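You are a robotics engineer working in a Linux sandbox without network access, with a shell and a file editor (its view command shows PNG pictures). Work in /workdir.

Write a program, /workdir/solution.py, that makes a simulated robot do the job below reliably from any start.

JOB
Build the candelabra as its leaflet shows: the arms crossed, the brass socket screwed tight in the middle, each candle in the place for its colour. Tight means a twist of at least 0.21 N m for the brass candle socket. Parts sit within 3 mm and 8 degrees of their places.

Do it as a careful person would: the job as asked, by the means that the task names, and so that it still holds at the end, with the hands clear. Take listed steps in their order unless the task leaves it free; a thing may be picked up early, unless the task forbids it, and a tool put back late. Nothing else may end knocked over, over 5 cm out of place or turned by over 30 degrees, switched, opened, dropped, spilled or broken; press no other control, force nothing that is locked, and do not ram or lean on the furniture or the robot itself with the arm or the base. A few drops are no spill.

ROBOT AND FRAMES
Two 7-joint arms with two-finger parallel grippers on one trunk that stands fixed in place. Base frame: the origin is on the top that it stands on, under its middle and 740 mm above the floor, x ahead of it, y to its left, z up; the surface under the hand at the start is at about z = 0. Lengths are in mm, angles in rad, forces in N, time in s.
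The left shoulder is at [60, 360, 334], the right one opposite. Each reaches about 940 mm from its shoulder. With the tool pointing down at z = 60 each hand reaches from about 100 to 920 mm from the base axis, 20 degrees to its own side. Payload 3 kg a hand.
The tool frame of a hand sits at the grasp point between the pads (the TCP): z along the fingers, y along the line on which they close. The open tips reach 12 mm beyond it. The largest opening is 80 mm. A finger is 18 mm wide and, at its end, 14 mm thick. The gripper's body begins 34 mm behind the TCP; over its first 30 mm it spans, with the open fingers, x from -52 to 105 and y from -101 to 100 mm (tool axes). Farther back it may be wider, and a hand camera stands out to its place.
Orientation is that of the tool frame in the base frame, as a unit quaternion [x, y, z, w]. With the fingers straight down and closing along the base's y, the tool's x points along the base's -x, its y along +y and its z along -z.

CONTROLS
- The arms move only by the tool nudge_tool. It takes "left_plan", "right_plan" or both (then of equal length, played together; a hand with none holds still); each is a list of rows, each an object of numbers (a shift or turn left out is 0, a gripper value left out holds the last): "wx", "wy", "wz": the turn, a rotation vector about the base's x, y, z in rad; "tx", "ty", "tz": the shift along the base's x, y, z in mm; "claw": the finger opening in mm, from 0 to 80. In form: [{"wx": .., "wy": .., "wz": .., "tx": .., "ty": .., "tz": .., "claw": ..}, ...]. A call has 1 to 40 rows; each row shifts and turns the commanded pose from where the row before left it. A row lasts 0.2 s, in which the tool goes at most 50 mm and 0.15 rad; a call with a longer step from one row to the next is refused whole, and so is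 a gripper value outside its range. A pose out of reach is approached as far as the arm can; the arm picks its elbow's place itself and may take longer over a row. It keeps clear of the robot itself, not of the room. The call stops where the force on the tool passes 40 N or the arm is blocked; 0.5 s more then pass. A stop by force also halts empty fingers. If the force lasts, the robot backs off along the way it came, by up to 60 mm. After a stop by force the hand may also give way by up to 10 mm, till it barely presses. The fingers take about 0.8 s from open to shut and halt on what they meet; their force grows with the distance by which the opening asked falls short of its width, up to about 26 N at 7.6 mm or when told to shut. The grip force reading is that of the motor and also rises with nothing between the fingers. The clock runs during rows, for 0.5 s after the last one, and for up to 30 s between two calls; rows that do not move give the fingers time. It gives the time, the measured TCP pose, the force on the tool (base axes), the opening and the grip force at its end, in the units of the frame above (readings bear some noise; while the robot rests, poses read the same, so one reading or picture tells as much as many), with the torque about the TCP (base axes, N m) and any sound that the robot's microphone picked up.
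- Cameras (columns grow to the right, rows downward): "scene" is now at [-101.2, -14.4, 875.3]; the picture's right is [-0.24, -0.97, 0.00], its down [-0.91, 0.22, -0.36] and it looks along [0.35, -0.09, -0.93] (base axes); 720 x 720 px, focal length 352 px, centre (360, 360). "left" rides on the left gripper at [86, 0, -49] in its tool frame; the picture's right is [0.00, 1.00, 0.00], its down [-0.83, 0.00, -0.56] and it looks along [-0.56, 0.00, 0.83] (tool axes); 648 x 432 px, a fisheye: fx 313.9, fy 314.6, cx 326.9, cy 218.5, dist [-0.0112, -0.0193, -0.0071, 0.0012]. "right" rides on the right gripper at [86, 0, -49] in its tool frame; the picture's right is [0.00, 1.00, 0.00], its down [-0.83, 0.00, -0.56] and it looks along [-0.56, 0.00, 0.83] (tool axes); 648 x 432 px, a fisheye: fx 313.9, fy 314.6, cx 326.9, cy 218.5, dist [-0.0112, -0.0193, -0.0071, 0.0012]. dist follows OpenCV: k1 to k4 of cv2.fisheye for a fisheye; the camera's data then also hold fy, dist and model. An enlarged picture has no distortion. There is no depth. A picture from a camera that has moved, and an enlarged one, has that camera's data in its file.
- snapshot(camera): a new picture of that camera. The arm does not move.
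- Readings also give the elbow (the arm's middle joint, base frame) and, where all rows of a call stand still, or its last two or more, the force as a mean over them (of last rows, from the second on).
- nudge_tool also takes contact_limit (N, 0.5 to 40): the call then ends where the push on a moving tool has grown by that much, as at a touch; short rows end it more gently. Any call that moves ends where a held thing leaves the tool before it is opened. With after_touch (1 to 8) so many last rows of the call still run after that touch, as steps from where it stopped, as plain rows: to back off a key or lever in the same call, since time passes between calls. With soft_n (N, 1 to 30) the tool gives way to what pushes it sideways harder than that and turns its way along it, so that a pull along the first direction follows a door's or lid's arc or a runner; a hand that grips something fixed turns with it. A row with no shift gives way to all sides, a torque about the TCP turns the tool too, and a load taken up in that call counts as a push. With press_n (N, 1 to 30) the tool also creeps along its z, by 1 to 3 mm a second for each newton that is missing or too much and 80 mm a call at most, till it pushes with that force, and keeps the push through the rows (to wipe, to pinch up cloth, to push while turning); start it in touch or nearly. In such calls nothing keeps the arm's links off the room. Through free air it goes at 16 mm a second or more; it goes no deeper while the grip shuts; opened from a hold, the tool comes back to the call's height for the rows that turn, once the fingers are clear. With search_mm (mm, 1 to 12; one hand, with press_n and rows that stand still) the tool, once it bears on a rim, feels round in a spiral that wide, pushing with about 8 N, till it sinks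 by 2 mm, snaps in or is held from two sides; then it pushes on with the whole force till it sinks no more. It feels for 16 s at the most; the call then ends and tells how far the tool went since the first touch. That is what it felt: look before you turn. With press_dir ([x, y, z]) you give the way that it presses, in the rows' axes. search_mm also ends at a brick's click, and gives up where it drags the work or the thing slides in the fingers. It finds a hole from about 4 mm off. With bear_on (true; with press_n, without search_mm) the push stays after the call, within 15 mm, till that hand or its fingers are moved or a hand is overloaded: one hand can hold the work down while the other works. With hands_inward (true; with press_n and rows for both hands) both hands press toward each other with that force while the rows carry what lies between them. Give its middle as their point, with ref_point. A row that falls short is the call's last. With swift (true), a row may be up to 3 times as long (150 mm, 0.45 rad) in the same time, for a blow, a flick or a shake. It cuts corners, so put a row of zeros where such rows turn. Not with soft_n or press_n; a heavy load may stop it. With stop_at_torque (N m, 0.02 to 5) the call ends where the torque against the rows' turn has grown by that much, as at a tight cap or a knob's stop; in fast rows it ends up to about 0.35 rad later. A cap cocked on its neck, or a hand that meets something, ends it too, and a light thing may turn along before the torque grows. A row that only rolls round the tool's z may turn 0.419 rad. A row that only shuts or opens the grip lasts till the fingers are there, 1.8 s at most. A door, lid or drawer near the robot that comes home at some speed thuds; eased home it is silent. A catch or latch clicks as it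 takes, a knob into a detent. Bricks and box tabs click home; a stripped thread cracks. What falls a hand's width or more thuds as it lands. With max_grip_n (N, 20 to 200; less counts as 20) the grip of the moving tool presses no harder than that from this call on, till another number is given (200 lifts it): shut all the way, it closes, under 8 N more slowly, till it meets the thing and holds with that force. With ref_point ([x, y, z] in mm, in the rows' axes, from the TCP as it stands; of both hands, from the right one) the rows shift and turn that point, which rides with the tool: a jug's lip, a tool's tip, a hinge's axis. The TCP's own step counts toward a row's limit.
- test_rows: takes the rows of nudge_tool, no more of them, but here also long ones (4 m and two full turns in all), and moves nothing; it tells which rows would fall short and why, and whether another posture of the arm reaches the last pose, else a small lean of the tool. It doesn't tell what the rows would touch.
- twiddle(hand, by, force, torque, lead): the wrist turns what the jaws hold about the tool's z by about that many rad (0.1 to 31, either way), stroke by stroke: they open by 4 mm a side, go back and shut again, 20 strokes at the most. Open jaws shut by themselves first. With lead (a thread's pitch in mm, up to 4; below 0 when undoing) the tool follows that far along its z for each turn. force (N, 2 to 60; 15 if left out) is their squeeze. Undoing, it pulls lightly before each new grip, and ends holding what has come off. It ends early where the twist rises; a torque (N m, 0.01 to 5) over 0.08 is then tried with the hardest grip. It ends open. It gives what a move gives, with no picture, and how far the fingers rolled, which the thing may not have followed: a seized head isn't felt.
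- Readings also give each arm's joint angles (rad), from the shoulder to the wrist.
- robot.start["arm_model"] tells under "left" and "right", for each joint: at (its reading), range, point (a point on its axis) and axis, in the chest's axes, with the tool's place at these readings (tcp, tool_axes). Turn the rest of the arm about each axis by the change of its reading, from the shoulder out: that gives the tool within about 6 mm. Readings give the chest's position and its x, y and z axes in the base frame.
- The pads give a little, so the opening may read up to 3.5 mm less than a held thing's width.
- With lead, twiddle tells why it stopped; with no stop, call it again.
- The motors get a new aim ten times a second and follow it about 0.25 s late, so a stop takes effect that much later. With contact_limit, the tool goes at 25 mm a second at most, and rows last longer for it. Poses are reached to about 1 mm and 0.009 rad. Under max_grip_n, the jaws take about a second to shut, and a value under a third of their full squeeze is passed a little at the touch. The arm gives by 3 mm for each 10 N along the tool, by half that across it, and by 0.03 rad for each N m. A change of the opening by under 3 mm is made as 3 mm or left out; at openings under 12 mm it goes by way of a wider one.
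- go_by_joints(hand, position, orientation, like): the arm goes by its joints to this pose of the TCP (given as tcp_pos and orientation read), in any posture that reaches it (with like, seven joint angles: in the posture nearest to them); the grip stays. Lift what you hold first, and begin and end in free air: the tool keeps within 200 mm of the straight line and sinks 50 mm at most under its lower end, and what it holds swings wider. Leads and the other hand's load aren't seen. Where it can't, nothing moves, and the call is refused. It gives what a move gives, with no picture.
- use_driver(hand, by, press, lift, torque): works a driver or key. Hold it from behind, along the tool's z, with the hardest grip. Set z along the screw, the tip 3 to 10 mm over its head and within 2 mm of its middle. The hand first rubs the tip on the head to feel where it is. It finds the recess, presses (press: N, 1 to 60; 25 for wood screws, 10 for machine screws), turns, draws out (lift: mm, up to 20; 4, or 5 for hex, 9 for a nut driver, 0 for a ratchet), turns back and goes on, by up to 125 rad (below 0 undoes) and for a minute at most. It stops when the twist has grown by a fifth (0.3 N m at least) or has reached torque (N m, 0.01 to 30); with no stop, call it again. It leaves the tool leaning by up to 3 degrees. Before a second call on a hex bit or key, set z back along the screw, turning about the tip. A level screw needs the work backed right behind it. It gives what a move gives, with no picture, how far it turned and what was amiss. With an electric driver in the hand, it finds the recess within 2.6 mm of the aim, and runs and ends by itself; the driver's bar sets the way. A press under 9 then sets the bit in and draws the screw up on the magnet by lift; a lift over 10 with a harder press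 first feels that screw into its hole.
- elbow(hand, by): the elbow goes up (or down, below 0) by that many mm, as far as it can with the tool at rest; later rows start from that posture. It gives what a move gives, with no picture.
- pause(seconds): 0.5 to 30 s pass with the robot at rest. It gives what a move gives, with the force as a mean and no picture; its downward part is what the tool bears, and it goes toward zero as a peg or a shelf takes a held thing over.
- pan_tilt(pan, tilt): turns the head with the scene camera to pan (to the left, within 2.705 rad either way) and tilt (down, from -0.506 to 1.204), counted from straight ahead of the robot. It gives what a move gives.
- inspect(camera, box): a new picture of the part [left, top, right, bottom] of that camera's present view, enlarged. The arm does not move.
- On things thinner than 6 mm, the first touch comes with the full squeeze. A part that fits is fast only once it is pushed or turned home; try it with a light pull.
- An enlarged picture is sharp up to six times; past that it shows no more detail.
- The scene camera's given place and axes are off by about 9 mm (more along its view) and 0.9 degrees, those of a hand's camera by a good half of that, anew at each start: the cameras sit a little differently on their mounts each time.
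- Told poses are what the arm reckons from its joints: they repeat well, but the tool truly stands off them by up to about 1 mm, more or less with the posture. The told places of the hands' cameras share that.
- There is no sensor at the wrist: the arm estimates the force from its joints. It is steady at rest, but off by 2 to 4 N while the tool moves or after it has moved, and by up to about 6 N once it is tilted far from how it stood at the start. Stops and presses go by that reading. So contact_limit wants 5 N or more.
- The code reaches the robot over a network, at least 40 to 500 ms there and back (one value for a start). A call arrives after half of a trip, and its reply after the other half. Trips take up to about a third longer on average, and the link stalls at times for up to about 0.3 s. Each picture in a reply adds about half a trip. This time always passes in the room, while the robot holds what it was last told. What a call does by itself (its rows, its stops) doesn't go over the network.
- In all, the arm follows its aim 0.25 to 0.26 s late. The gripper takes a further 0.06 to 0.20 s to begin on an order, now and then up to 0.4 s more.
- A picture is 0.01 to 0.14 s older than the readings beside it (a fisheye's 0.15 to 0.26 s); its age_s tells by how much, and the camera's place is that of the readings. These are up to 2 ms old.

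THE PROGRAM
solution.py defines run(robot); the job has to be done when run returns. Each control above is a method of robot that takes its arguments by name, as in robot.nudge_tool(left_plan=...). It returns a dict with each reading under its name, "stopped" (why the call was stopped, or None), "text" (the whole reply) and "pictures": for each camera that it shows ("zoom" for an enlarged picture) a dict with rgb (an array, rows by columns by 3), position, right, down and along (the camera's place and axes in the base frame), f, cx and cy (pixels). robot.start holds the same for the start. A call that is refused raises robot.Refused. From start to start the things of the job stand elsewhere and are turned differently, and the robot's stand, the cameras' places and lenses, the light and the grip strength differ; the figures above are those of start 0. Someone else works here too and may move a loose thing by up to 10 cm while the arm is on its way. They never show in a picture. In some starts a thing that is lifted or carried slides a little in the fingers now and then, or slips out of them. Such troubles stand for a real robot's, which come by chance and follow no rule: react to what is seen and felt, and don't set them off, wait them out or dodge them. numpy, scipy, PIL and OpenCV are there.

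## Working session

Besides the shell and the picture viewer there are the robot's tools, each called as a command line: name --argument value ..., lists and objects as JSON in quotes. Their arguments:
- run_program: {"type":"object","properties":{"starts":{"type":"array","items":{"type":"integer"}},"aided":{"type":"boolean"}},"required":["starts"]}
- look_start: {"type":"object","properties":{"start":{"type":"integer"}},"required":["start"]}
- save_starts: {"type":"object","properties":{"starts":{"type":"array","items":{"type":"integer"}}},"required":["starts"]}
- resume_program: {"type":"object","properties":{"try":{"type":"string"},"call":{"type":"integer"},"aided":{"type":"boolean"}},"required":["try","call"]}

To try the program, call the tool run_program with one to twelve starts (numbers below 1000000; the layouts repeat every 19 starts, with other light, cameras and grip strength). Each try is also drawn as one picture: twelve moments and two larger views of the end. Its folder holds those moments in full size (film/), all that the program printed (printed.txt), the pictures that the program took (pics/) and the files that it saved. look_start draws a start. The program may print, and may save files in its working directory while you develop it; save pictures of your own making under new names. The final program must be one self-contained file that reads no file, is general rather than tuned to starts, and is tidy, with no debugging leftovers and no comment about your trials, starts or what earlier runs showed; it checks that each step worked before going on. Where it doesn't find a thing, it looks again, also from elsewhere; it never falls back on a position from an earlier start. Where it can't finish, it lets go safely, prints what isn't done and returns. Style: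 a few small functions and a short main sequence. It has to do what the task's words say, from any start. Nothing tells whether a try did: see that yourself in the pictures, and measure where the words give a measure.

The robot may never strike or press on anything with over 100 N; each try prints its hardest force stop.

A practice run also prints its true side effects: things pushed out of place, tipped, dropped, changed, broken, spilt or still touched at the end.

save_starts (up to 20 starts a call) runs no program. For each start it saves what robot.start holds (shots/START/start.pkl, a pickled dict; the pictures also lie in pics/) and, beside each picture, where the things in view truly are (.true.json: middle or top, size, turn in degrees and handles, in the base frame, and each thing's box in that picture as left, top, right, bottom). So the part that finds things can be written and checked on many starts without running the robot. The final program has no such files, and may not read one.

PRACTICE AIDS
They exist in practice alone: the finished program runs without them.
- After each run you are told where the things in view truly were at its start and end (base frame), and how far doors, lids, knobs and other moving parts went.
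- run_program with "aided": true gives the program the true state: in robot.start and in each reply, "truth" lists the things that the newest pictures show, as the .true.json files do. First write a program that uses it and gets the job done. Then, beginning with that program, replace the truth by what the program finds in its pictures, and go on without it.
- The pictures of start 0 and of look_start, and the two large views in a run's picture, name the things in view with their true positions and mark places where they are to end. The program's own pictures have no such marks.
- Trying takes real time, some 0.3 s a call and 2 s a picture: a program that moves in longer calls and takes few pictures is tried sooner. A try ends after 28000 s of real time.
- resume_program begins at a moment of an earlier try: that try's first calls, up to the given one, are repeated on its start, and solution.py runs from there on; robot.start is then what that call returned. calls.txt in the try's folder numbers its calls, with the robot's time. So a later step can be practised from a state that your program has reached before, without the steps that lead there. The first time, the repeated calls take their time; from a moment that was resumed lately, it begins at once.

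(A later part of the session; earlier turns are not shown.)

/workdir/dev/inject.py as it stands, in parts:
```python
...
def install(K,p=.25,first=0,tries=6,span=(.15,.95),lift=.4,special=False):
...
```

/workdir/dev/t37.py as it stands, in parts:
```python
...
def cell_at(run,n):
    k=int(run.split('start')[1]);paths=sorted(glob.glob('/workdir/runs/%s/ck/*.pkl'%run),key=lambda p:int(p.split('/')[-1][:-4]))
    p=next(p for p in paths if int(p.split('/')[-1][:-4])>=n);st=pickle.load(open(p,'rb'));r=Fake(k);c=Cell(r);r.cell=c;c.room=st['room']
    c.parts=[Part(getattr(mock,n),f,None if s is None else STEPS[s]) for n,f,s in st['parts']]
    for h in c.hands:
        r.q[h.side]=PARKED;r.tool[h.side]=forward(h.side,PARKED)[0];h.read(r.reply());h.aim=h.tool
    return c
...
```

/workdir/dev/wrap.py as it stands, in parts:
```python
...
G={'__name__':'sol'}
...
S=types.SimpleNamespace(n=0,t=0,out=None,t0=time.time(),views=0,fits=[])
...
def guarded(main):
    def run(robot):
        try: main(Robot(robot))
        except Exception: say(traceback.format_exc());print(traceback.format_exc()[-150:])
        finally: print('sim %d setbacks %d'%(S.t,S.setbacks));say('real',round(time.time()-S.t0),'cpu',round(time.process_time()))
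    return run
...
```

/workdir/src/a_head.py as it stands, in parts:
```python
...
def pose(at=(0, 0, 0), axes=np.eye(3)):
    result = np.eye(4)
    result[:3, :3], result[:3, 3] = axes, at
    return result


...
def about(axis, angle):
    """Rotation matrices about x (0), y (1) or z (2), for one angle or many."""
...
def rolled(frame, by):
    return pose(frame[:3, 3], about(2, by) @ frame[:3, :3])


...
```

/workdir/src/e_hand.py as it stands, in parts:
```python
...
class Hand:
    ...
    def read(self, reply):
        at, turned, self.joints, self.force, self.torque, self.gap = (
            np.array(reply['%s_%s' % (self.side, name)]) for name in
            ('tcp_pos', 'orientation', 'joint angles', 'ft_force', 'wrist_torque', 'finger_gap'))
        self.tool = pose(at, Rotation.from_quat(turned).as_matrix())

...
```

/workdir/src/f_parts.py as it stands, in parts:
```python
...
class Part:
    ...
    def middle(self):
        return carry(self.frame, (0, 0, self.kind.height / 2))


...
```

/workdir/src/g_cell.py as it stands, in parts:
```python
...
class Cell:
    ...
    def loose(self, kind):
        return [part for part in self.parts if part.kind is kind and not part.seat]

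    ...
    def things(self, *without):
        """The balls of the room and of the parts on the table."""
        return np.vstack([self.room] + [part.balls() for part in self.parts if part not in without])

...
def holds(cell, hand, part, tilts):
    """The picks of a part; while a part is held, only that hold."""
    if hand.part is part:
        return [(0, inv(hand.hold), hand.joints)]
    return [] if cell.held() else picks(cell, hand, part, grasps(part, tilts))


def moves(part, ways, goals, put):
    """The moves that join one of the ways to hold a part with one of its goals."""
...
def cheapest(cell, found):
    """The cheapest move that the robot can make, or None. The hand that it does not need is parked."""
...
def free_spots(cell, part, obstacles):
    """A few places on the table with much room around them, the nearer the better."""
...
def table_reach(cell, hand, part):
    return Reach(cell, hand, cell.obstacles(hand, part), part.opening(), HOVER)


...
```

```bash
cd /workdir; cat src/i_survey* src/j_cal*; cat dev/inject.py; cat dev/wrap.py
```

```text
# ---------------------------------------------------------------- finding the things

def tints(view):
    rgb = cv2.GaussianBlur(view.rgb.astype(np.float32), (0, 0), 0.8) + 3
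    return rgb / rgb.sum(2, keepdims=True)


def table_tint(view):
    pixels = view.project(grid((130, 400, 0), 10) + (270, 0, 0))
    x, y = pixels[view.shows(pixels)].astype(int).T
    return np.median(tints(view)[y, x], 0)


def stands_out(tint, table):
    return norm(tint - table, axis=-1) > 0.075


def tints_within(view, points):
    outline = hull(view.project(points)).astype(np.int32)
    return tints(view)[cv2.fillConvexPoly(np.zeros(view.rgb.shape[:2], np.uint8), outline, 1) > 0]


def hull(pixels):
    return cv2.convexHull(pixels.astype(np.float32))[:, 0]


def outline(view, kind, frame):
    return hull(view.project(carry(frame, kind.shape.edges(carry(inv(frame), view.eye))[0])))


def box_centre(points):
    return (points.min(0) + points.max(0)) / 2


def paint(mask, view, balls, value):
    for ball in balls[balls[:, 3] < FAR]:
        radius = (ball[3] + 3) * view.pixels_per_mm(ball[:3])
        cv2.circle(mask, tuple(map(int, view.project(ball[:3]))), int(radius + 1), value, -1)


def table_top(view, bare):
    """Marks the table in a picture: the hull of the largest patch of bare table."""
    _, labels, stats, _ = cv2.connectedComponentsWithStats(cv2.erode(bare, np.ones((5, 5))))
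    points = view.on_level(np.argwhere(labels == 1 + stats[1:, 4].argmax())[::3, ::-1], 0)
    corners = np.insert(hull(points[norm(points - view.eye, axis=1) < 900, :2]), 2, 0, 1)
    border = np.linspace(corners, np.roll(corners, -1, 0), 20, axis=1).reshape(-1, 3)
    return cv2.fillPoly(np.zeros_like(bare), [view.project(border).astype(np.int32)], 1)


def foreground(view, on_table):
    mask = stands_out(tints(view), table_tint(view)).astype(np.uint8)
    return mask & table_top(view, 1 - mask) if on_table else mask


def blobs(cell, view, stray):
    """Outlines of what stands on the table, well in view, outside the known parts.

    A stray part may also touch the table's edge or something of the room."""
    mask = foreground(view, stray)
    paint(mask, view, cell.things()[0 if stray else len(cell.room):], 0)
    paint(mask, view, view.cover, 1)
    count, labels = cv2.connectedComponents(cv2.morphologyEx(mask, cv2.MORPH_CLOSE, np.ones((3, 3))))
    for number in range(1, count):
        pixels = np.argwhere(labels == number)[:, ::-1]
        points = view.on_level(hull(pixels), 15)
        steep = unit(view.eye - box_centre(points))[2] > 0.76
        if len(pixels) > 50 and view.shows(pixels).all() and steep and cdist(points, points).max() < 380:
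            yield hull(pixels)


def lumps(cell):
    """Clouds of points that fill unknown things over the table, as the pictures of the survey outline them."""
    layers = np.stack(np.mgrid[6:150:5, -40:720:4, -750:700:4], -1)[..., [1, 2, 0]]
    masks, solid = [foreground(view, True) for view in cell.views], np.zeros(layers.shape[:3], bool)
    for view, mask in zip(cell.views, masks):
        paint(mask, view, np.vstack([cell.things(), view.cover]), 2)
    for n, layer in enumerate(layers):
        marks = np.array([cv2.remap(mask, view.project(layer).astype(np.float32), None, cv2.INTER_NEAREST, borderValue=2)
                          for view, mask in zip(cell.views, masks)])
        solid[n] = (marks == 1).sum(0) > 2 + 2 * (marks == 0).sum(0)
        solid[n, solid[n]] = (cdist(layer[solid[n], :2], cell.room[:, :2]) - cell.room[:, 3] > 10 + layer[0, 0, 2]).all(1)
    labels = ndimage.label(ndimage.binary_dilation(solid, iterations=2))[0][solid]
    return [layers[solid][labels == number] for number, size in Counter(labels).most_common() if size > 15]


def stand_in(points):
    """A part of no known kind that fills the points."""
    centre, way = points.mean(0), np.linalg.eigh(np.cov(points.T))[1][:, 2]
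    frame = upright((*centre[:2], points[:, 2].min() - 8), bearing(way))
    local, along = carry(inv(frame), points), (points - centre) @ way
    (length, width), height = np.ptp(local[:, :2], axis=0) + 6, centre[2] - frame[2, 3]
    ends = tuple(carry(inv(frame), centre + far * way) for far in (along.min() + 8, along.max() - 8) if length > 60)
    balls = np.insert(local[::len(local) // 40 + 1], 3, 5, 1)
    width = np.clip(width if ends else max(length, width), 34, 60)
    return Part(Kind('stray part', None, balls, 2 * height, width, height, None, bool(ends), ends), frame)


def stances(kind):
    """For each way in which a kind of part can rest on the table: its poses about the origin."""
    size = np.ptp(kind.balls[:, :3], axis=0).max() + kind.width
    for rest in rests(kind):
        if abs(rest[2, 2]) < 0.9:
            yaws = np.arange(0, 2 * np.pi, (5 if kind.keyed else 9) / size)
        else:
            yaws = np.arange(0, np.pi, 5 / size) if kind.keyed and kind is not FOOT else [0]
        yield [upright((0, 0, 0), yaw) @ rest for yaw in yaws]


def guesses(view, blob, kind, hidden):
    """The poses of a kind of part in which its outline is much like the blob. A share of it may be hidden."""
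    rated, level, area = [], min(kind.height / 2, 30), cv2.contourArea(blob)
    middle = view.on_level(box_centre(blob), level)
    for frames in stances(kind):
        for frame in frames:
            frame = shifted(frame, middle * (1, 1, 0))
            shape = outline(view, kind, frame)
            if not 0.3 * (1 - hidden) < area / cv2.contourArea(shape) < 3.5:
                break
            common = cv2.intersectConvexConvex(blob, shape + box_centre(blob) - box_centre(shape))[0]
            rated.append((common / (area + cv2.contourArea(shape) - common),
                          shifted(frame, middle - view.on_level(box_centre(shape), level))))
    best = max([likeness for likeness, _ in rated] + [0.5])
    return [frame for likeness, frame in rated if likeness > (best - 0.15) * (1 - hidden)]


def fit_foot(shape, frame, view, reach=35, step=1.5):
    """Finds the foot near a frame, with a camera that may sit well off its told place."""
    return fit(shape, [frame], view, grid((reach, reach, 0), step), (9, 9, 9, 0.015, 0.015, 0), blur_mm=step / 1.5, coarse=(2.5, 1.8, 1.3))


def identify(cell, hand, overview, blob, kinds, hidden):
    """Enlarges a blob and tells which part it is, if any."""
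    points = overview.on_level(blob, 15)
    size = cdist(points, points).max()
    view, reach = hand.look(box_centre(points), size / 2 + 20), 10 + 0.06 * size
    tint = tints_within(view, points)
    tint = tint[stands_out(tint, table_tint(overview))]
    best, part = 0.33, None
    for kind in kinds if len(tint) else ():
        unlike = norm(np.median(tint, 0) - kind.tint)
        step = 0.6 if kind is PAN else reach / 11
        offsets = grid((reach + hidden * kind.height / 2) * np.array([1, 1, 0]), step)
        for _, frames in groupby(guesses(overview, blob, kind, hidden) if unlike < 0.13 else [], lambda frame: frame[2, 2] < -0.9):
            frame, seen = fit_foot(BASE, next(frames), view) if kind is FOOT else fit(
                kind.shape, list(frames), view, offsets, (3, 3, 4, 0, 0, 0.1), blur_mm=0.73 * step)
            level = min(rests(kind), key=lambda rest: abs(rest - frame)[2, 2])[2, 3]
            found = Part(kind, pose(view.on_level(view.project(frame[:3, 3]), level), frame[:3, :3]))
            if seen - 2 * unlike > best and clearance(found.balls(), cell.things()) > -18:
                best, part = seen - 2 * unlike, found
    return part


def candles_in(hand, rack):
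    """Finds the candles in the rack's holes and tells them by the tints at their tops."""
    view = hand.look(carry(rack.frame, (0, 0, 50)), 135)
    for x in np.arange(-2, 3) * 46:
        frame, seen = measure(TAPER, rack.frame @ pose((x, 0, 5)), view, (2, 2, 0), (1, 1, 0.5, 0, 0, 0))
        top = tints_within(view, carry(frame, np.vstack([ring(7, z)[0] for z in (65, 80)])))
        for kind in CANDLES:
            if seen > 0.24 and (norm(top - kind.tint, axis=1) < 0.06).sum() > 0.55 * len(top):
                yield Part(kind, frame)


def scan(cell, hand, kinds, stray):
    """Adds the missing parts of these kinds that the hand's camera shows. A stray one is known by a piece of it."""
    def note(part):
        if part and part.kind in cell.missing() and all(norm(part.middle() - known.middle()) > 15 for known in cell.parts):
            cell.parts.append(part)

    view = hand.overview()
    view.cover = placed(hand.tool, np.vstack([hand.load(), PALM[:13]]))
    cell.views.append(view)
    for blob in list(blobs(cell, view, stray)):
        note(identify(cell, hand, view, blob, cell.missing() if stray else kinds, 0.7 * stray))
    for rack in cell.loose(RACK):
        if set(CANDLES) & set(cell.missing()) and unit(view.eye - rack.middle())[2] > 0.76:
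            for candle in candles_in(hand, rack):
                note(candle)


def vantages(cell, hands, targets):
    """Takes the hands in turn to poses from which they look down on the targets."""
    for off, hand in product(np.roll((0, -1.1, 1.1), max(cell.setbacks - 1, 0)), hands):
        for target in targets(hand):
            camera = pose(axes=pointing(hand.heading_to(target) + off, -0.35)) @ hand.camera
            if visit(cell, hand, pose(target - 460 * camera[:3, 2], camera[:3, :3]) @ inv(hand.camera)):
                yield hand


def whole_table(hand):
    return np.array([(400, 200, 0), (330, 500, 0), (180, 130, 0)]) * (1, SIDES[hand.side], 1)


def survey(cell, kinds):
    """Looks over the table till no part of these kinds is missing. A last one may have rolled up against something."""
    stands, cell.views = islice(vantages(cell, cell.ready_first(), whole_table), 16), []
    while set(kinds) & set(cell.missing()):
        hand = next(stands, None)
        if hand is None:
            raise Setback('could not find: ' + ', '.join(kind.name for kind in cell.missing() if kind in kinds))
        scan(cell, hand, kinds, len(cell.views) >= 6 and len(cell.missing()) == 1)


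def find_leaflet(cell):
    """Finds the leaflet, which leans toward the wall, and makes both obstacles."""
    frames = [upright(at + (480, 0, 0), yaw) for at in grid((120, 480, 0), 60) for yaw in (-0.05, 0, 0.05)]
    for hand in vantages(cell, cell.hands, whole_table):
        view = hand.overview()
        shown = [frame for frame in frames if view.shows(view.project(carry(frame, LEAFLET.lines[0][:60]))).all()]
        frame, seen = fit(LEAFLET, shown or frames, view, grid((32, 32, 0), 4), (10, 10, 1, 0, 0.02, 0.05), blur_mm=3)
        if seen > 0.7:
            face = [(14, y, -8) + share * SLANT for y in np.linspace(-198, 198, 16) for share in np.linspace(0.05, 0.97, 12)]
            wall = (frame[0, 3] + 190 + FAR, 0, 0, FAR)
            cell.room = np.vstack([TRUNK, wall, placed(frame, np.insert(face, 3, 20, 1))])
            return
    raise Setback('could not find the leaflet')


def track_foot(cell):
    """Finds the foot anew near where it stood."""
    foot = cell.foot
    for hand in vantages(cell, cell.ready_first(), lambda hand: [foot.frame[:3, 3]]):
        frame, seen = fit_foot(SKIRT, foot.frame, hand.look(foot.frame[:3, 3], 190), 115, 2.2)
        if seen > 0.22:
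            cell.site_ready = cell.site_ready and norm((frame - foot.frame)[:2, 3]) < 6
            return cell.put_foot(frame)
    raise Setback('could not find the foot')


def orient_stem(cell):
    """Measures how the square stem is turned."""
    foot = cell.foot
    for hand in islice(lookouts(cell, foot.middle()), 6):
        view = hand.look(carry(foot.frame, (0, 0, 125)), 18)
        frame, seen = measure(STEM, foot.frame, view, (2.8, 2.8, 0), (1, 1, 0.5, 0, 0, 0.1), np.arange(-0.8, 0.8, 0.1))
        if seen > 0.3:
            return cell.put_foot(frame)
    raise Setback('could not tell how the foot is turned')


def orient_arm(cell, hand, arm):
    """Measures how a seated arm is turned; the foot is taken to turn with the long one. Tells whether it was seen."""
    view = hand.look(arm.middle(), 125)
    view.cover = np.vstack([part.balls() for part in cell.built() if part is not arm])
    frame, seen = measure(arm.kind.shape, arm.frame, view, (2.8, 2.8, 0), (1, 1, 0.5, 0, 0, 0.1), np.arange(-1.56, 1.57, 0.02), 1.4)
    if seen > 0.25 and arm.kind is LONG_ARM:
        cell.put_foot(rolled(cell.foot.frame, difference(arm.frame, frame)[5]))
    elif seen > 0.25:
        arm.frame = upright(arm.frame[:3, 3], yaw_of(frame))
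    return seen > 0.25


def orient(cell):
    """Measures how the candelabra is turned."""
    arms = [arm for arm in map(cell.seated, STEPS) if arm and arm.kind.keyed]
    if not arms:
        return orient_stem(cell)
    if not any(all(orient_arm(cell, hand, arm) for arm in arms) for hand in islice(lookouts(cell, cell.foot.middle()), 6)):
        raise Setback('could not tell how the arms are turned')
# ---------------------------------------------------------------- calibrating the cameras

def best_mount(hand, foot, sights):
    """The camera's mount and the foot's place that agree best with the sightings of the foot."""
    marks = np.array([(0, 0, 8), (0, 0, 130)])

    def misfit(x):
        errors = [x[:3] / 6, x[3:6] / 0.01, (x[6:] - foot[:2, 3]) / 20]
        for told, sighted in sights:
            seen = carry(sighted, marks)
            miss = carry(inv(told @ pose(x[:3], turn(x[3:6]))), marks + (*x[6:], 0)) - seen
            errors.append((miss - 0.8 * unit(seen) * (miss * unit(seen)).sum(1, keepdims=True)).ravel() / 0.25)
        return np.concatenate(errors)

    x = least_squares(misfit, np.r_[difference(np.eye(4), hand.mount), foot[:2, 3]], loss='soft_l1', x_scale='jac').x
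    return pose(x[:3], turn(x[3:6])), upright((*x[6:], 0), yaw_of(foot))


def calibrate(cell, hand):
    """Looks at the foot from several sides to learn how the camera sits on the hand."""
    foot, sights = cell.foot, []
    stands = [(0, 290, 0), (1.3, 180, 0), (1.2, 225, 70), (-1.2, 225, -50), (-1.3, 180, 0), (0, 180, 0),
              (0.7, 300, 0), (-0.7, 300, 0), (0.6, 190, 0), (-0.6, 190, 0), (2, 200, 0), (-2, 200, 0)]
    for tilt, (off, height, ahead) in product((0, -0.35, 0.35), stands):
        axes = pointing(hand.heading_to(foot.middle()) + off, tilt)
        if len(sights) < 6 and visit(cell, hand, pose(foot.frame[:3, 3] - axes @ (ahead, 0, height), axes)):
            view = hand.look(foot.middle(), 100)
            found, seen = fit_foot(Compound((BASE, 0), (THREAD, 0)), foot.frame, view)
            if seen < 0.3 or sights[1:] and norm((found - foot.frame)[:2, 3]) > 7:
                raise Setback('the foot is not where it was')
            sights.append((view.told, inv(view.frame) @ found))
            hand.mount, foot.frame = best_mount(hand, foot.frame, sights)
    if len(sights) < 4:
        raise Setback('too few sights of the foot')
"""practice only: lets parts fall on purpose to exercise the recovery"""
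import numpy as np,wrap
from wrap import say,G
def install(K,p=.25,first=0,tries=6,span=(.15,.95),lift=.4,special=False):
    rng=np.random.default_rng(K);take0=G['take'];state=dict(step=0,n=0)
    fill0=G['fill'];pose,about,raised=G['pose'],G['about'],G['raised']
    def fill(cell,seat):
        state['step']=G['STEPS'].index(seat)
        if special and state['step']>8: raise wrap.Capped()
        return fill0(cell,seat)
    G['fill']=fill
    def drop(hand,part,how):
        hand.part=None;hand.jaws(part.opening());say('INJECT',how,part.kind.name,hand.tool[:3,3]);raise G['Setback']('injected')
    def flip(cell,part):
        ways={h:G['holds'](cell,h,part,G['TILTS']) for h in cell.hands}
        for spot in G['free_spots'](cell,part,cell.things(part)):
            goals=[G['rolled'](pose(spot+(0,0,44),about(0,1.85)),y) for y in G['HEADINGS']]
            m=G['cheapest'](cell,[m for h in cell.hands for m in G['moves'](part,ways[h],goals,G['table_reach'](cell,h,part))])
            if m:
                take0(cell,m);tool=m.goal@m.grasp;G['travel'](cell,m.hand,m.put,raised(tool,50));m.hand.glide(tool,10);drop(m.hand,part,'flip')
        say('INJECT no flip')
    def take(cell,move):
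        hand=move.hand;part=move.part
        if hand.part or cell.setbacks or part.kind is G['FOOT'] or state['step']<first: return take0(cell,move)
        if special:
            if part.kind is G['PAN'] and state['step']>=5: flip(cell,part)
            if part.kind in G['ARMS'] and state['step']>0:
                G['seize'](cell,move);hand.glide(raised(hand.aim,95),12);hand.hover=hand.aim[2,3]+1
                hand.glide(hand.aim@pose(axes=about(0,rng.choice([-1,1])*1.15)),rest=2)
                hand.part=None;hand.jaws(50);say('INJECT roll',part.kind.name);hand.glide(hand.aim@pose((0,0,-20)));hand.glide(raised(part.frame@move.grasp,120));raise G['Setback']('injected')
            return take0(cell,move)
        if rng.random()>p: return take0(cell,move)
        if rng.random()<lift:
            G['seize'](cell,move);hand.glide(raised(hand.aim,33),12)
            if part.kind not in G['CANDLES']: hand.glide(hand.aim@pose(axes=about(1,rng.uniform(-.45,.45))))
            drop(hand,part,'lift')
        take0(cell,move);way=G['find_way'](cell,hand,move.put)
        u=rng.uniform(*span)*(len(way)-1);n=int(u);q=way[n]+(u-n)*(way[n+1]-way[n]);hand.hover=0
        for i in range(n): hand.swing(way[i],way[i+1])
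        hand.swing(way[n],q);a=G['forward'](hand.side,q)[0]
        d=G['difference'](a,G['forward'](hand.side,q+.05*(way[n+1]-q))[0])*20
        d*=min(1,50/max(np.linalg.norm(d[:3]),1),.3/max(np.linalg.norm(d[3:]),.01))/3
        hand.part=None;rows=[G['row'](d) for _ in range(3)];rows[0]['claw']=float(part.opening());hand.nudge(rows);hand.aim=hand.tool
        say('INJECT way',part.kind.name,hand.tool[:3,3]);raise G['Setback']('injected')
    G['take']=take
    def persist(cell,step,*arguments):
        cell.setbacks,cell.failed,cell.tried=0,[],[]
        for attempt in range(tries):
            try:
                if attempt: G['recover'](cell)
                return step(cell,*arguments)
            except cell.troubles as s: G['print']('Setback:',s)
        raise G['Setback']('gave up')
    G['persist']=persist
"""development wrapper: loads src/, logs calls and fits"""
import glob,time,pickle,os,traceback,numpy as np,cv2
np.set_printoptions(suppress=True,precision=2,linewidth=220)
G={'__name__':'sol'}
import sys,types
mod=types.ModuleType('sol');sys.modules['sol']=mod;G=mod.__dict__
for f in sorted(glob.glob('/workdir/src/*.py')): exec(compile(open(f).read(),f,'exec'),G)
S=types.SimpleNamespace(n=0,t=0,out=None,t0=time.time(),views=0,fits=[])
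def say(*a):
    if S.out is None: S.out=open('log.txt','w')
    print('%4d %6.1f|'%(S.n,S.t),*a,file=S.out,flush=True)
class Robot:
    def __init__(s,robot): s.r=robot;s.start=robot.start;s.Refused=robot.Refused
    def __getattr__(s,name):
        def call(**k):
            if S.t>S.cap: raise Capped()
            side=k.get('hand') or next((h for h in('left','right') if h+'_plan' in k),None) or getattr(s,'last')
            s.__dict__['last']=side
            d={a:(np.round(b,2).tolist() if isinstance(b,(list,float)) else b) for a,b in k.items() if not a.endswith('_plan') and a not in('hand','orientation','like')}
            if side and side+'_plan' in k:
                P=k[side+'_plan'];d['rows']=len(P);d['by']=np.array([sum(r.get(c,0) for r in P) for c in('tx','ty','tz','wx','wy','wz')])
                if any('claw' in r for r in P): d['claw']=[round(r['claw'],1) for r in P if 'claw' in r][-1]
            try: r=getattr(s.r,name)(**k)
            except s.r.Refused as e: S.n+=1;say(name,side,d,'REFUSED',e);raise
            S.n+=1;S.t=r.get('time',S.t)
            for p in (r.get('pictures') or {}).values(): p['n']=S.n
            extra=[l for l in r['text'].split('\n') if l and not l.startswith(('left_','right_','chest','head','time','left joints allow','right joints allow'))]
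            if name=='test_rows':
                if 'no clear posture' in r['text']: say('oracle no',side[0],d['by'])
                return r
            extra=[l for l in extra if not (r['stopped'] and l in str(r['stopped']))]
            if name in('inspect','snapshot') or name=='pause' and k['seconds']<1: return r
            if 'time' in r and side: say(name[:5],side[0],' '.join('%s=%s'%kv for kv in d.items()),'->',r[side+'_tcp_pos'],'F',r[side+'_ft_force'],'T',r[side+'_wrist_torque'],'gap',r[side+'_finger_gap'],r[side+'_finger_force'],
                ('q %s'%np.array(r[side+'_joint angles'])) if name in('go_by_joints','twiddle') else '',('STOPPED '+str(r['stopped']).replace('the force on the tool changed by as much as was asked; the commanded pose now lies on the row\'s line, as far along as the tool got','contact')) if r['stopped'] else '',' / '.join(extra))
            else: say(name,side,d,' / '.join(extra)[:300])
            return r
        return call
    last=None
V=G['View'];init=V.__init__
def vinit(s,p,m): init(s,p,m);s.n=p.get('n',0);s.picture=p
V.__init__=vinit
def draw(view,shape,frame,name):
    im=view.rgb.copy()
    for u in G['model_edges'](shape,frame,view)[2]: cv2.circle(im,(int(u[0]*16),int(u[1]*16)),20,(0,255,0),-1,cv2.LINE_AA,4)
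    cv2.putText(im,'%d %s'%(view.n,name),(5,28),0,.9,(255,255,0),2);os.makedirs('ov',exist_ok=True);S.views+=1
    cv2.imwrite('ov/%04d_%d.jpg'%(view.n,S.views),im[...,::-1])
def describe(T): return '%s yaw %.3f lean %.3f'%(T[:3,3],G['yaw_of'](T),G['lean_of'](T))
def keep(tag,view,**k):
    p={a:b for a,b in view.picture.items() if a!='rgb'};p['jpg']=cv2.imencode('.jpg',view.rgb,[1,95,cv2.IMWRITE_JPEG_SAMPLING_FACTOR,cv2.IMWRITE_JPEG_SAMPLING_FACTOR_444])[1]
    with open('log.pkl','ab') as f: pickle.dump(dict(tag=tag,pic=p,frame=view.frame,cover=view.cover,**k),f)
class Capped(Exception): pass
S.cap=2200;S.setbacks=0
def guarded(main):
    def run(robot):
        try: main(Robot(robot))
        except Exception: say(traceback.format_exc());print(traceback.format_exc()[-150:])
        finally: print('sim %d setbacks %d'%(S.t,S.setbacks));say('real',round(time.time()-S.t0),'cpu',round(time.process_time()))
    return run
def trace():
    fit0,refine0=G['fit'],G['refine'];depth=[0]
    names={id(v.shape):k for k,v in G.items() if isinstance(v,G['Kind'])}
    def caller():
        f=sys._getframe(2)
        while f.f_code.co_name in('measure','<listcomp>','<genexpr>'): f=f.f_back
        return f.f_code.co_name
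    def fit(shape,frames,view,*a,**k):
        depth[0]+=1;T,s=fit0(shape,frames,view,*a,**k);depth[0]-=1;c=caller();name=names.get(id(shape),'peg');S.best=max(S.best,s) if c=='identify' else 0
        if c not in QUIET:
            say('   fit',c,name,'pic',view.n,describe(T),'moved',T[:3,3]-frames[0][:3,3],'seen %.2f'%s);draw(view,shape,T,'%s %s %.2f'%(c,name,s));keep(c,view,name=name,T=T,guess=frames[0],seen=s)
        return T,s
    def refine(shape,frame,views,*a,**k):
        T,s=refine0(shape,frame,views,*a,**k)
        if not depth[0]:
            c=caller();name=names.get(id(shape),'peg')
            if c not in QUIET: say('   refine',c,name,describe(T),'moved',T[:3,3]-frame[:3,3],'seen %.2f'%s);draw(views[-1],shape,T,'%s %s %.2f'%(c,name,s));keep(c+'_near',views[-1],name=name,T=T,guess=frame,seen=s)
        return T,s
    G['fit'],G['refine']=fit,refine
QUIET={'identify'}
def _identify(cell,hand,overview,blob,kinds,hidden,f=G['identify']):
    p=f(cell,hand,overview,blob,kinds,hidden)
    say('   blob',overview.on_level(G['box_centre'](blob),15)[:2],hidden,p and (p.kind.name,describe(p.frame),'%.2f'%S.best));S.best=0;return p
G['identify']=_identify;S.best=0
import builtins
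def _print(*a):
    say('PRINT',*a)
    if a[0].startswith('Setback'): S.setbacks+=1
    else: builtins.print(' '.join(map(str,a))[:110])
G['print']=_print
trace()

def checkpoint(cell,tag=''):
    os.makedirs('ck',exist_ok=True);names={v:k for k,v in G.items() if isinstance(v,G['Kind'])}
    st=dict(n=S.n,tag=tag,room=cell.room,parts=[(names[p.kind],p.frame,G['STEPS'].index(p.seat) if p.seat else None) for p in cell.parts if p.kind in names],
      hands=[dict(mount=h.mount,aim=h.aim,lens=h.lens,camera=h.camera,hold=h.hold,part=None if h.part is None else cell.parts.index(h.part)) for h in cell.hands])
    for h in st['hands']: h['lens']={**h['lens'],'rgb':np.broadcast_to(np.uint8(0),(432,648,3))[:,:,:0].copy()}
    pickle.dump(st,open('ck/%d.pkl'%S.n,'wb'));say('CHECKPOINT',S.n,tag)
def restore(robot,run,n):
    st=pickle.load(open(glob.glob('/workdir/runs/%s*/ck/%d.pkl'%(run,n))[0],'rb'));S.n=st['n']
    start=dict(robot.start)
    if 'left_tcp_pos' not in start: start=robot.r.pause(seconds=.5);S.n+=1
    robot.start={**start,'pictures':{s:h['lens'] for s,h in zip(G['SIDES'],st['hands'])}}
    cell=G['Cell'](robot);cell.room=st['room'];cell.parts=[G['Part'](G[k],f,None if s is None else G['STEPS'][s]) for k,f,s in st['parts']]
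    for h,d in zip(cell.hands,st['hands']):
        h.__dict__.update(d);h.part=None if d['part'] is None else cell.parts[d['part']]
    return cell

def traced(name,text):
    f=G[name]
    def g(*a,**k):
        say(name.upper(),text(*a,**k));return f(*a,**k)
    G[name]=g
traced('fill',lambda cell,seat:'%d %s'%(G['STEPS'].index(seat),seat.kind.name))
traced('slide',lambda cell,m,o:'%s %s cost %.1f at %s -> %s'%(m.hand.side,m.part.kind.name,m.cost,m.part.frame[:2,3],m.goal[:3,3]));traced('topple',lambda cell,part:part.kind.name)
def _rc(cell,f=G['recover']):
    checkpoint(cell,'recover');f(cell)
G['recover']=_rc
traced('screw',lambda *a:'');traced('recover',lambda *a:'');traced('withdraw',lambda *a:'')
traced('set_aside',lambda cell,part,*a:'%s %s'%(part.kind.name,describe(part.frame)))
traced('take',lambda cell,m:'%s %s cost %.1f at %s -> %s'%(m.hand.side,m.part.kind.name,m.cost,m.part.frame[:2,3],m.goal[:3,3]))
def _mr(cell,f=G['make_room']):
    if not cell.site_ready: checkpoint(cell,'surveyed')
    f(cell)
G['make_room']=_mr
def _re(cell,foot,f=G['rehearse']):
    c=f(cell,foot);say('   rehearse',describe(foot),'%.2f'%c);return c
G['rehearse']=_re
def _lump(cell,f=G['lumps']):
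    pts=f(cell);say('LUMP',[(len(p),*p.mean(0).astype(int).tolist()) for p in pts[:4]]);checkpoint(cell,'lump')
    pickle.dump([dict(pic={**{a:b for a,b in v.picture.items() if a!='rgb'},'jpg':cv2.imencode('.png',v.rgb)[1]},frame=v.frame,cover=v.cover) for v in cell.views],open('ck/views%d.pk'%S.n,'wb'));return pts
G['lumps']=_lump
```

```bash
cd /workdir/dev; (OMP_NUM_THREADS=1 timeout 500 python mock.py 024_start126 2>&1 | tail -5) & (OMP_NUM_THREADS=1 timeout 500 python -u rnd.py 0 > rnd/0.txt 2>&1; tail -4 rnd/0.txt); wait; cat t69.py
```

```text
  aside silver socket [ 374. -431.] -> [ 410. -260.]  
   l0.4 l2.6 l1.2 l1.6 l2.7 l0.4 l0.4 l1.2 l0.6 l1.5 l2.3 l0.9 r1.6 r1.4 l1.0 l1.3 l0.9 l1.4 l1.1 l0.5
   END 0 placed 20 sim 1117 s, cpu 30 s
      hits
   l0.8 r3.2 l0.9 r1.8 l1.2 l0.3 l0.4 l1.7 l2.2 r3.9 r3.9 r0.8 l1.3 r2.2 r3.8 r1.9 r0.9 r1.1 r1.0 l1.2
   sim 1168 s, calls 439, oracle 110, cpu 33 s
      hits
      (50, 'nudge', -7, array([ 205., -319.,   74.]), [], 2)
      (51, 'joints', -7, array([ 205., -319.,   74.]), [], 2)
import t37,mock,time,sys
from mock import *
for run,n,at in(('026_start13',834,(546,-179)),('026_start11',543,(284,-207)),('026_start6',845,(240,15)),('026_start5',736,(275,-114)),('024_start120',760,(396,-89))):
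    c=t37.cell_at(run,n);p=min(c.parts,key=lambda p:norm(p.middle()[:2]-at));t=time.time()
    if run=='024_start120': p.frame=pose((396,-89,9),about(0,np.pi))
    print(run,p.kind.name,p.middle().round(),'lean %.1f'%lean_of(p.frame),'pick %.1f'%pick_cost(c,p,TILTS,c.hands))
    m=plan_setting_aside(c,p,lambda f:True);print('  aside',m and (m.hand.side,round(float(m.cost),1),t37.ht(p.frame@m.grasp),t37.ht(m.goal@m.grasp),m.goal[:3,3],lean_of(m.goal)),'%.0f s'%(time.time()-t))
```

```bash
cd /workdir/dev; python - <<'E'
s=open('inject.py').read()
s=s.replace("goals=[G['rolled'](pose(spot+(0,0,44),about(0,1.85)),y) for y in G['HEADINGS']]",
"goals=[G['rolled'](pose(spot+(0,0,62),about(0,1.85)@about(2,sp)),y) for y in G['HEADINGS'] for sp in G['HEADINGS']]")
s=s.replace("if part.kind in G['ARMS'] and state['step']>0:","if False and part.kind in G['ARMS'] and state['step']>0:")
open('inject.py','w').write(s)
E
cat > t70.py <<'E'
import t37,mock,time,sys
from mock import *
c=t37.cell_at('024_start120',760)
for part in c.loose(PAN):
    ways={h:holds(c,h,part,TILTS) for h in c.hands}
    for z,lean in((62,1.85),(70,1.85),(80,1.9),(90,2.0)):
      t=time.time();m=None
      for spot in free_spots(c,part,c.things(part)):
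        goals=[rolled(pose(spot+(0,0,z),about(0,lean)@about(2,sp)),y) for y in HEADINGS for sp in HEADINGS]
        m=cheapest(c,[m for h in c.hands for m in moves(part,ways[h],goals,table_reach(c,h,part))])
        if m: break
      print(part.middle().round(),z,lean,m and (m.cost,m.goal[:3,3]),time.time()-t,flush=True)
    break
E
OMP_NUM_THREADS=1 timeout 500 python t70.py
```

```text
[ 263. -367.    4.] 62 1.85 (np.float64(6.134192328219471), array([ 370., -340.,   62.])) 0.5025074481964111
[ 263. -367.    4.] 70 1.85 (np.float64(4.172963357364866), array([ 370., -340.,   70.])) 0.3890836238861084
[ 263. -367.    4.] 80 1.9 (np.float64(4.2356458457388575), array([ 370., -340.,   80.])) 0.39819836616516113
[ 263. -367.    4.] 90 2.0 (np.float64(4.354180005607582), array([ 370., -340.,   90.])) 0.3846585750579834
```

```bash
cd /workdir; sed -i 's/pose(spot+(0,0,62),about(0,1.85)/pose(spot+(0,0,68),about(0,1.9)/' dev/inject.py; cat dev/devsol.py; cat > solution.py <<'E'
import sys,os; sys.path.insert(0,'/workdir/dev')
os.environ['OMP_NUM_THREADS']=os.environ['OPENBLAS_NUM_THREADS']='1'
import wrap,inject
wrap.S.cap=3200
K=int(os.getcwd().split('start')[-1])
if K<20: inject.install(K,.4,0,6,(.45,1),0,True)
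run=wrap.guarded(wrap.G['run'])
E
```

```text
import sys,os; sys.path.insert(0,'/workdir/dev')
os.environ['OMP_NUM_THREADS']=os.environ['OPENBLAS_NUM_THREADS']='1'
import wrap
wrap.S.cap=3200
run=wrap.guarded(wrap.G['run'])
```

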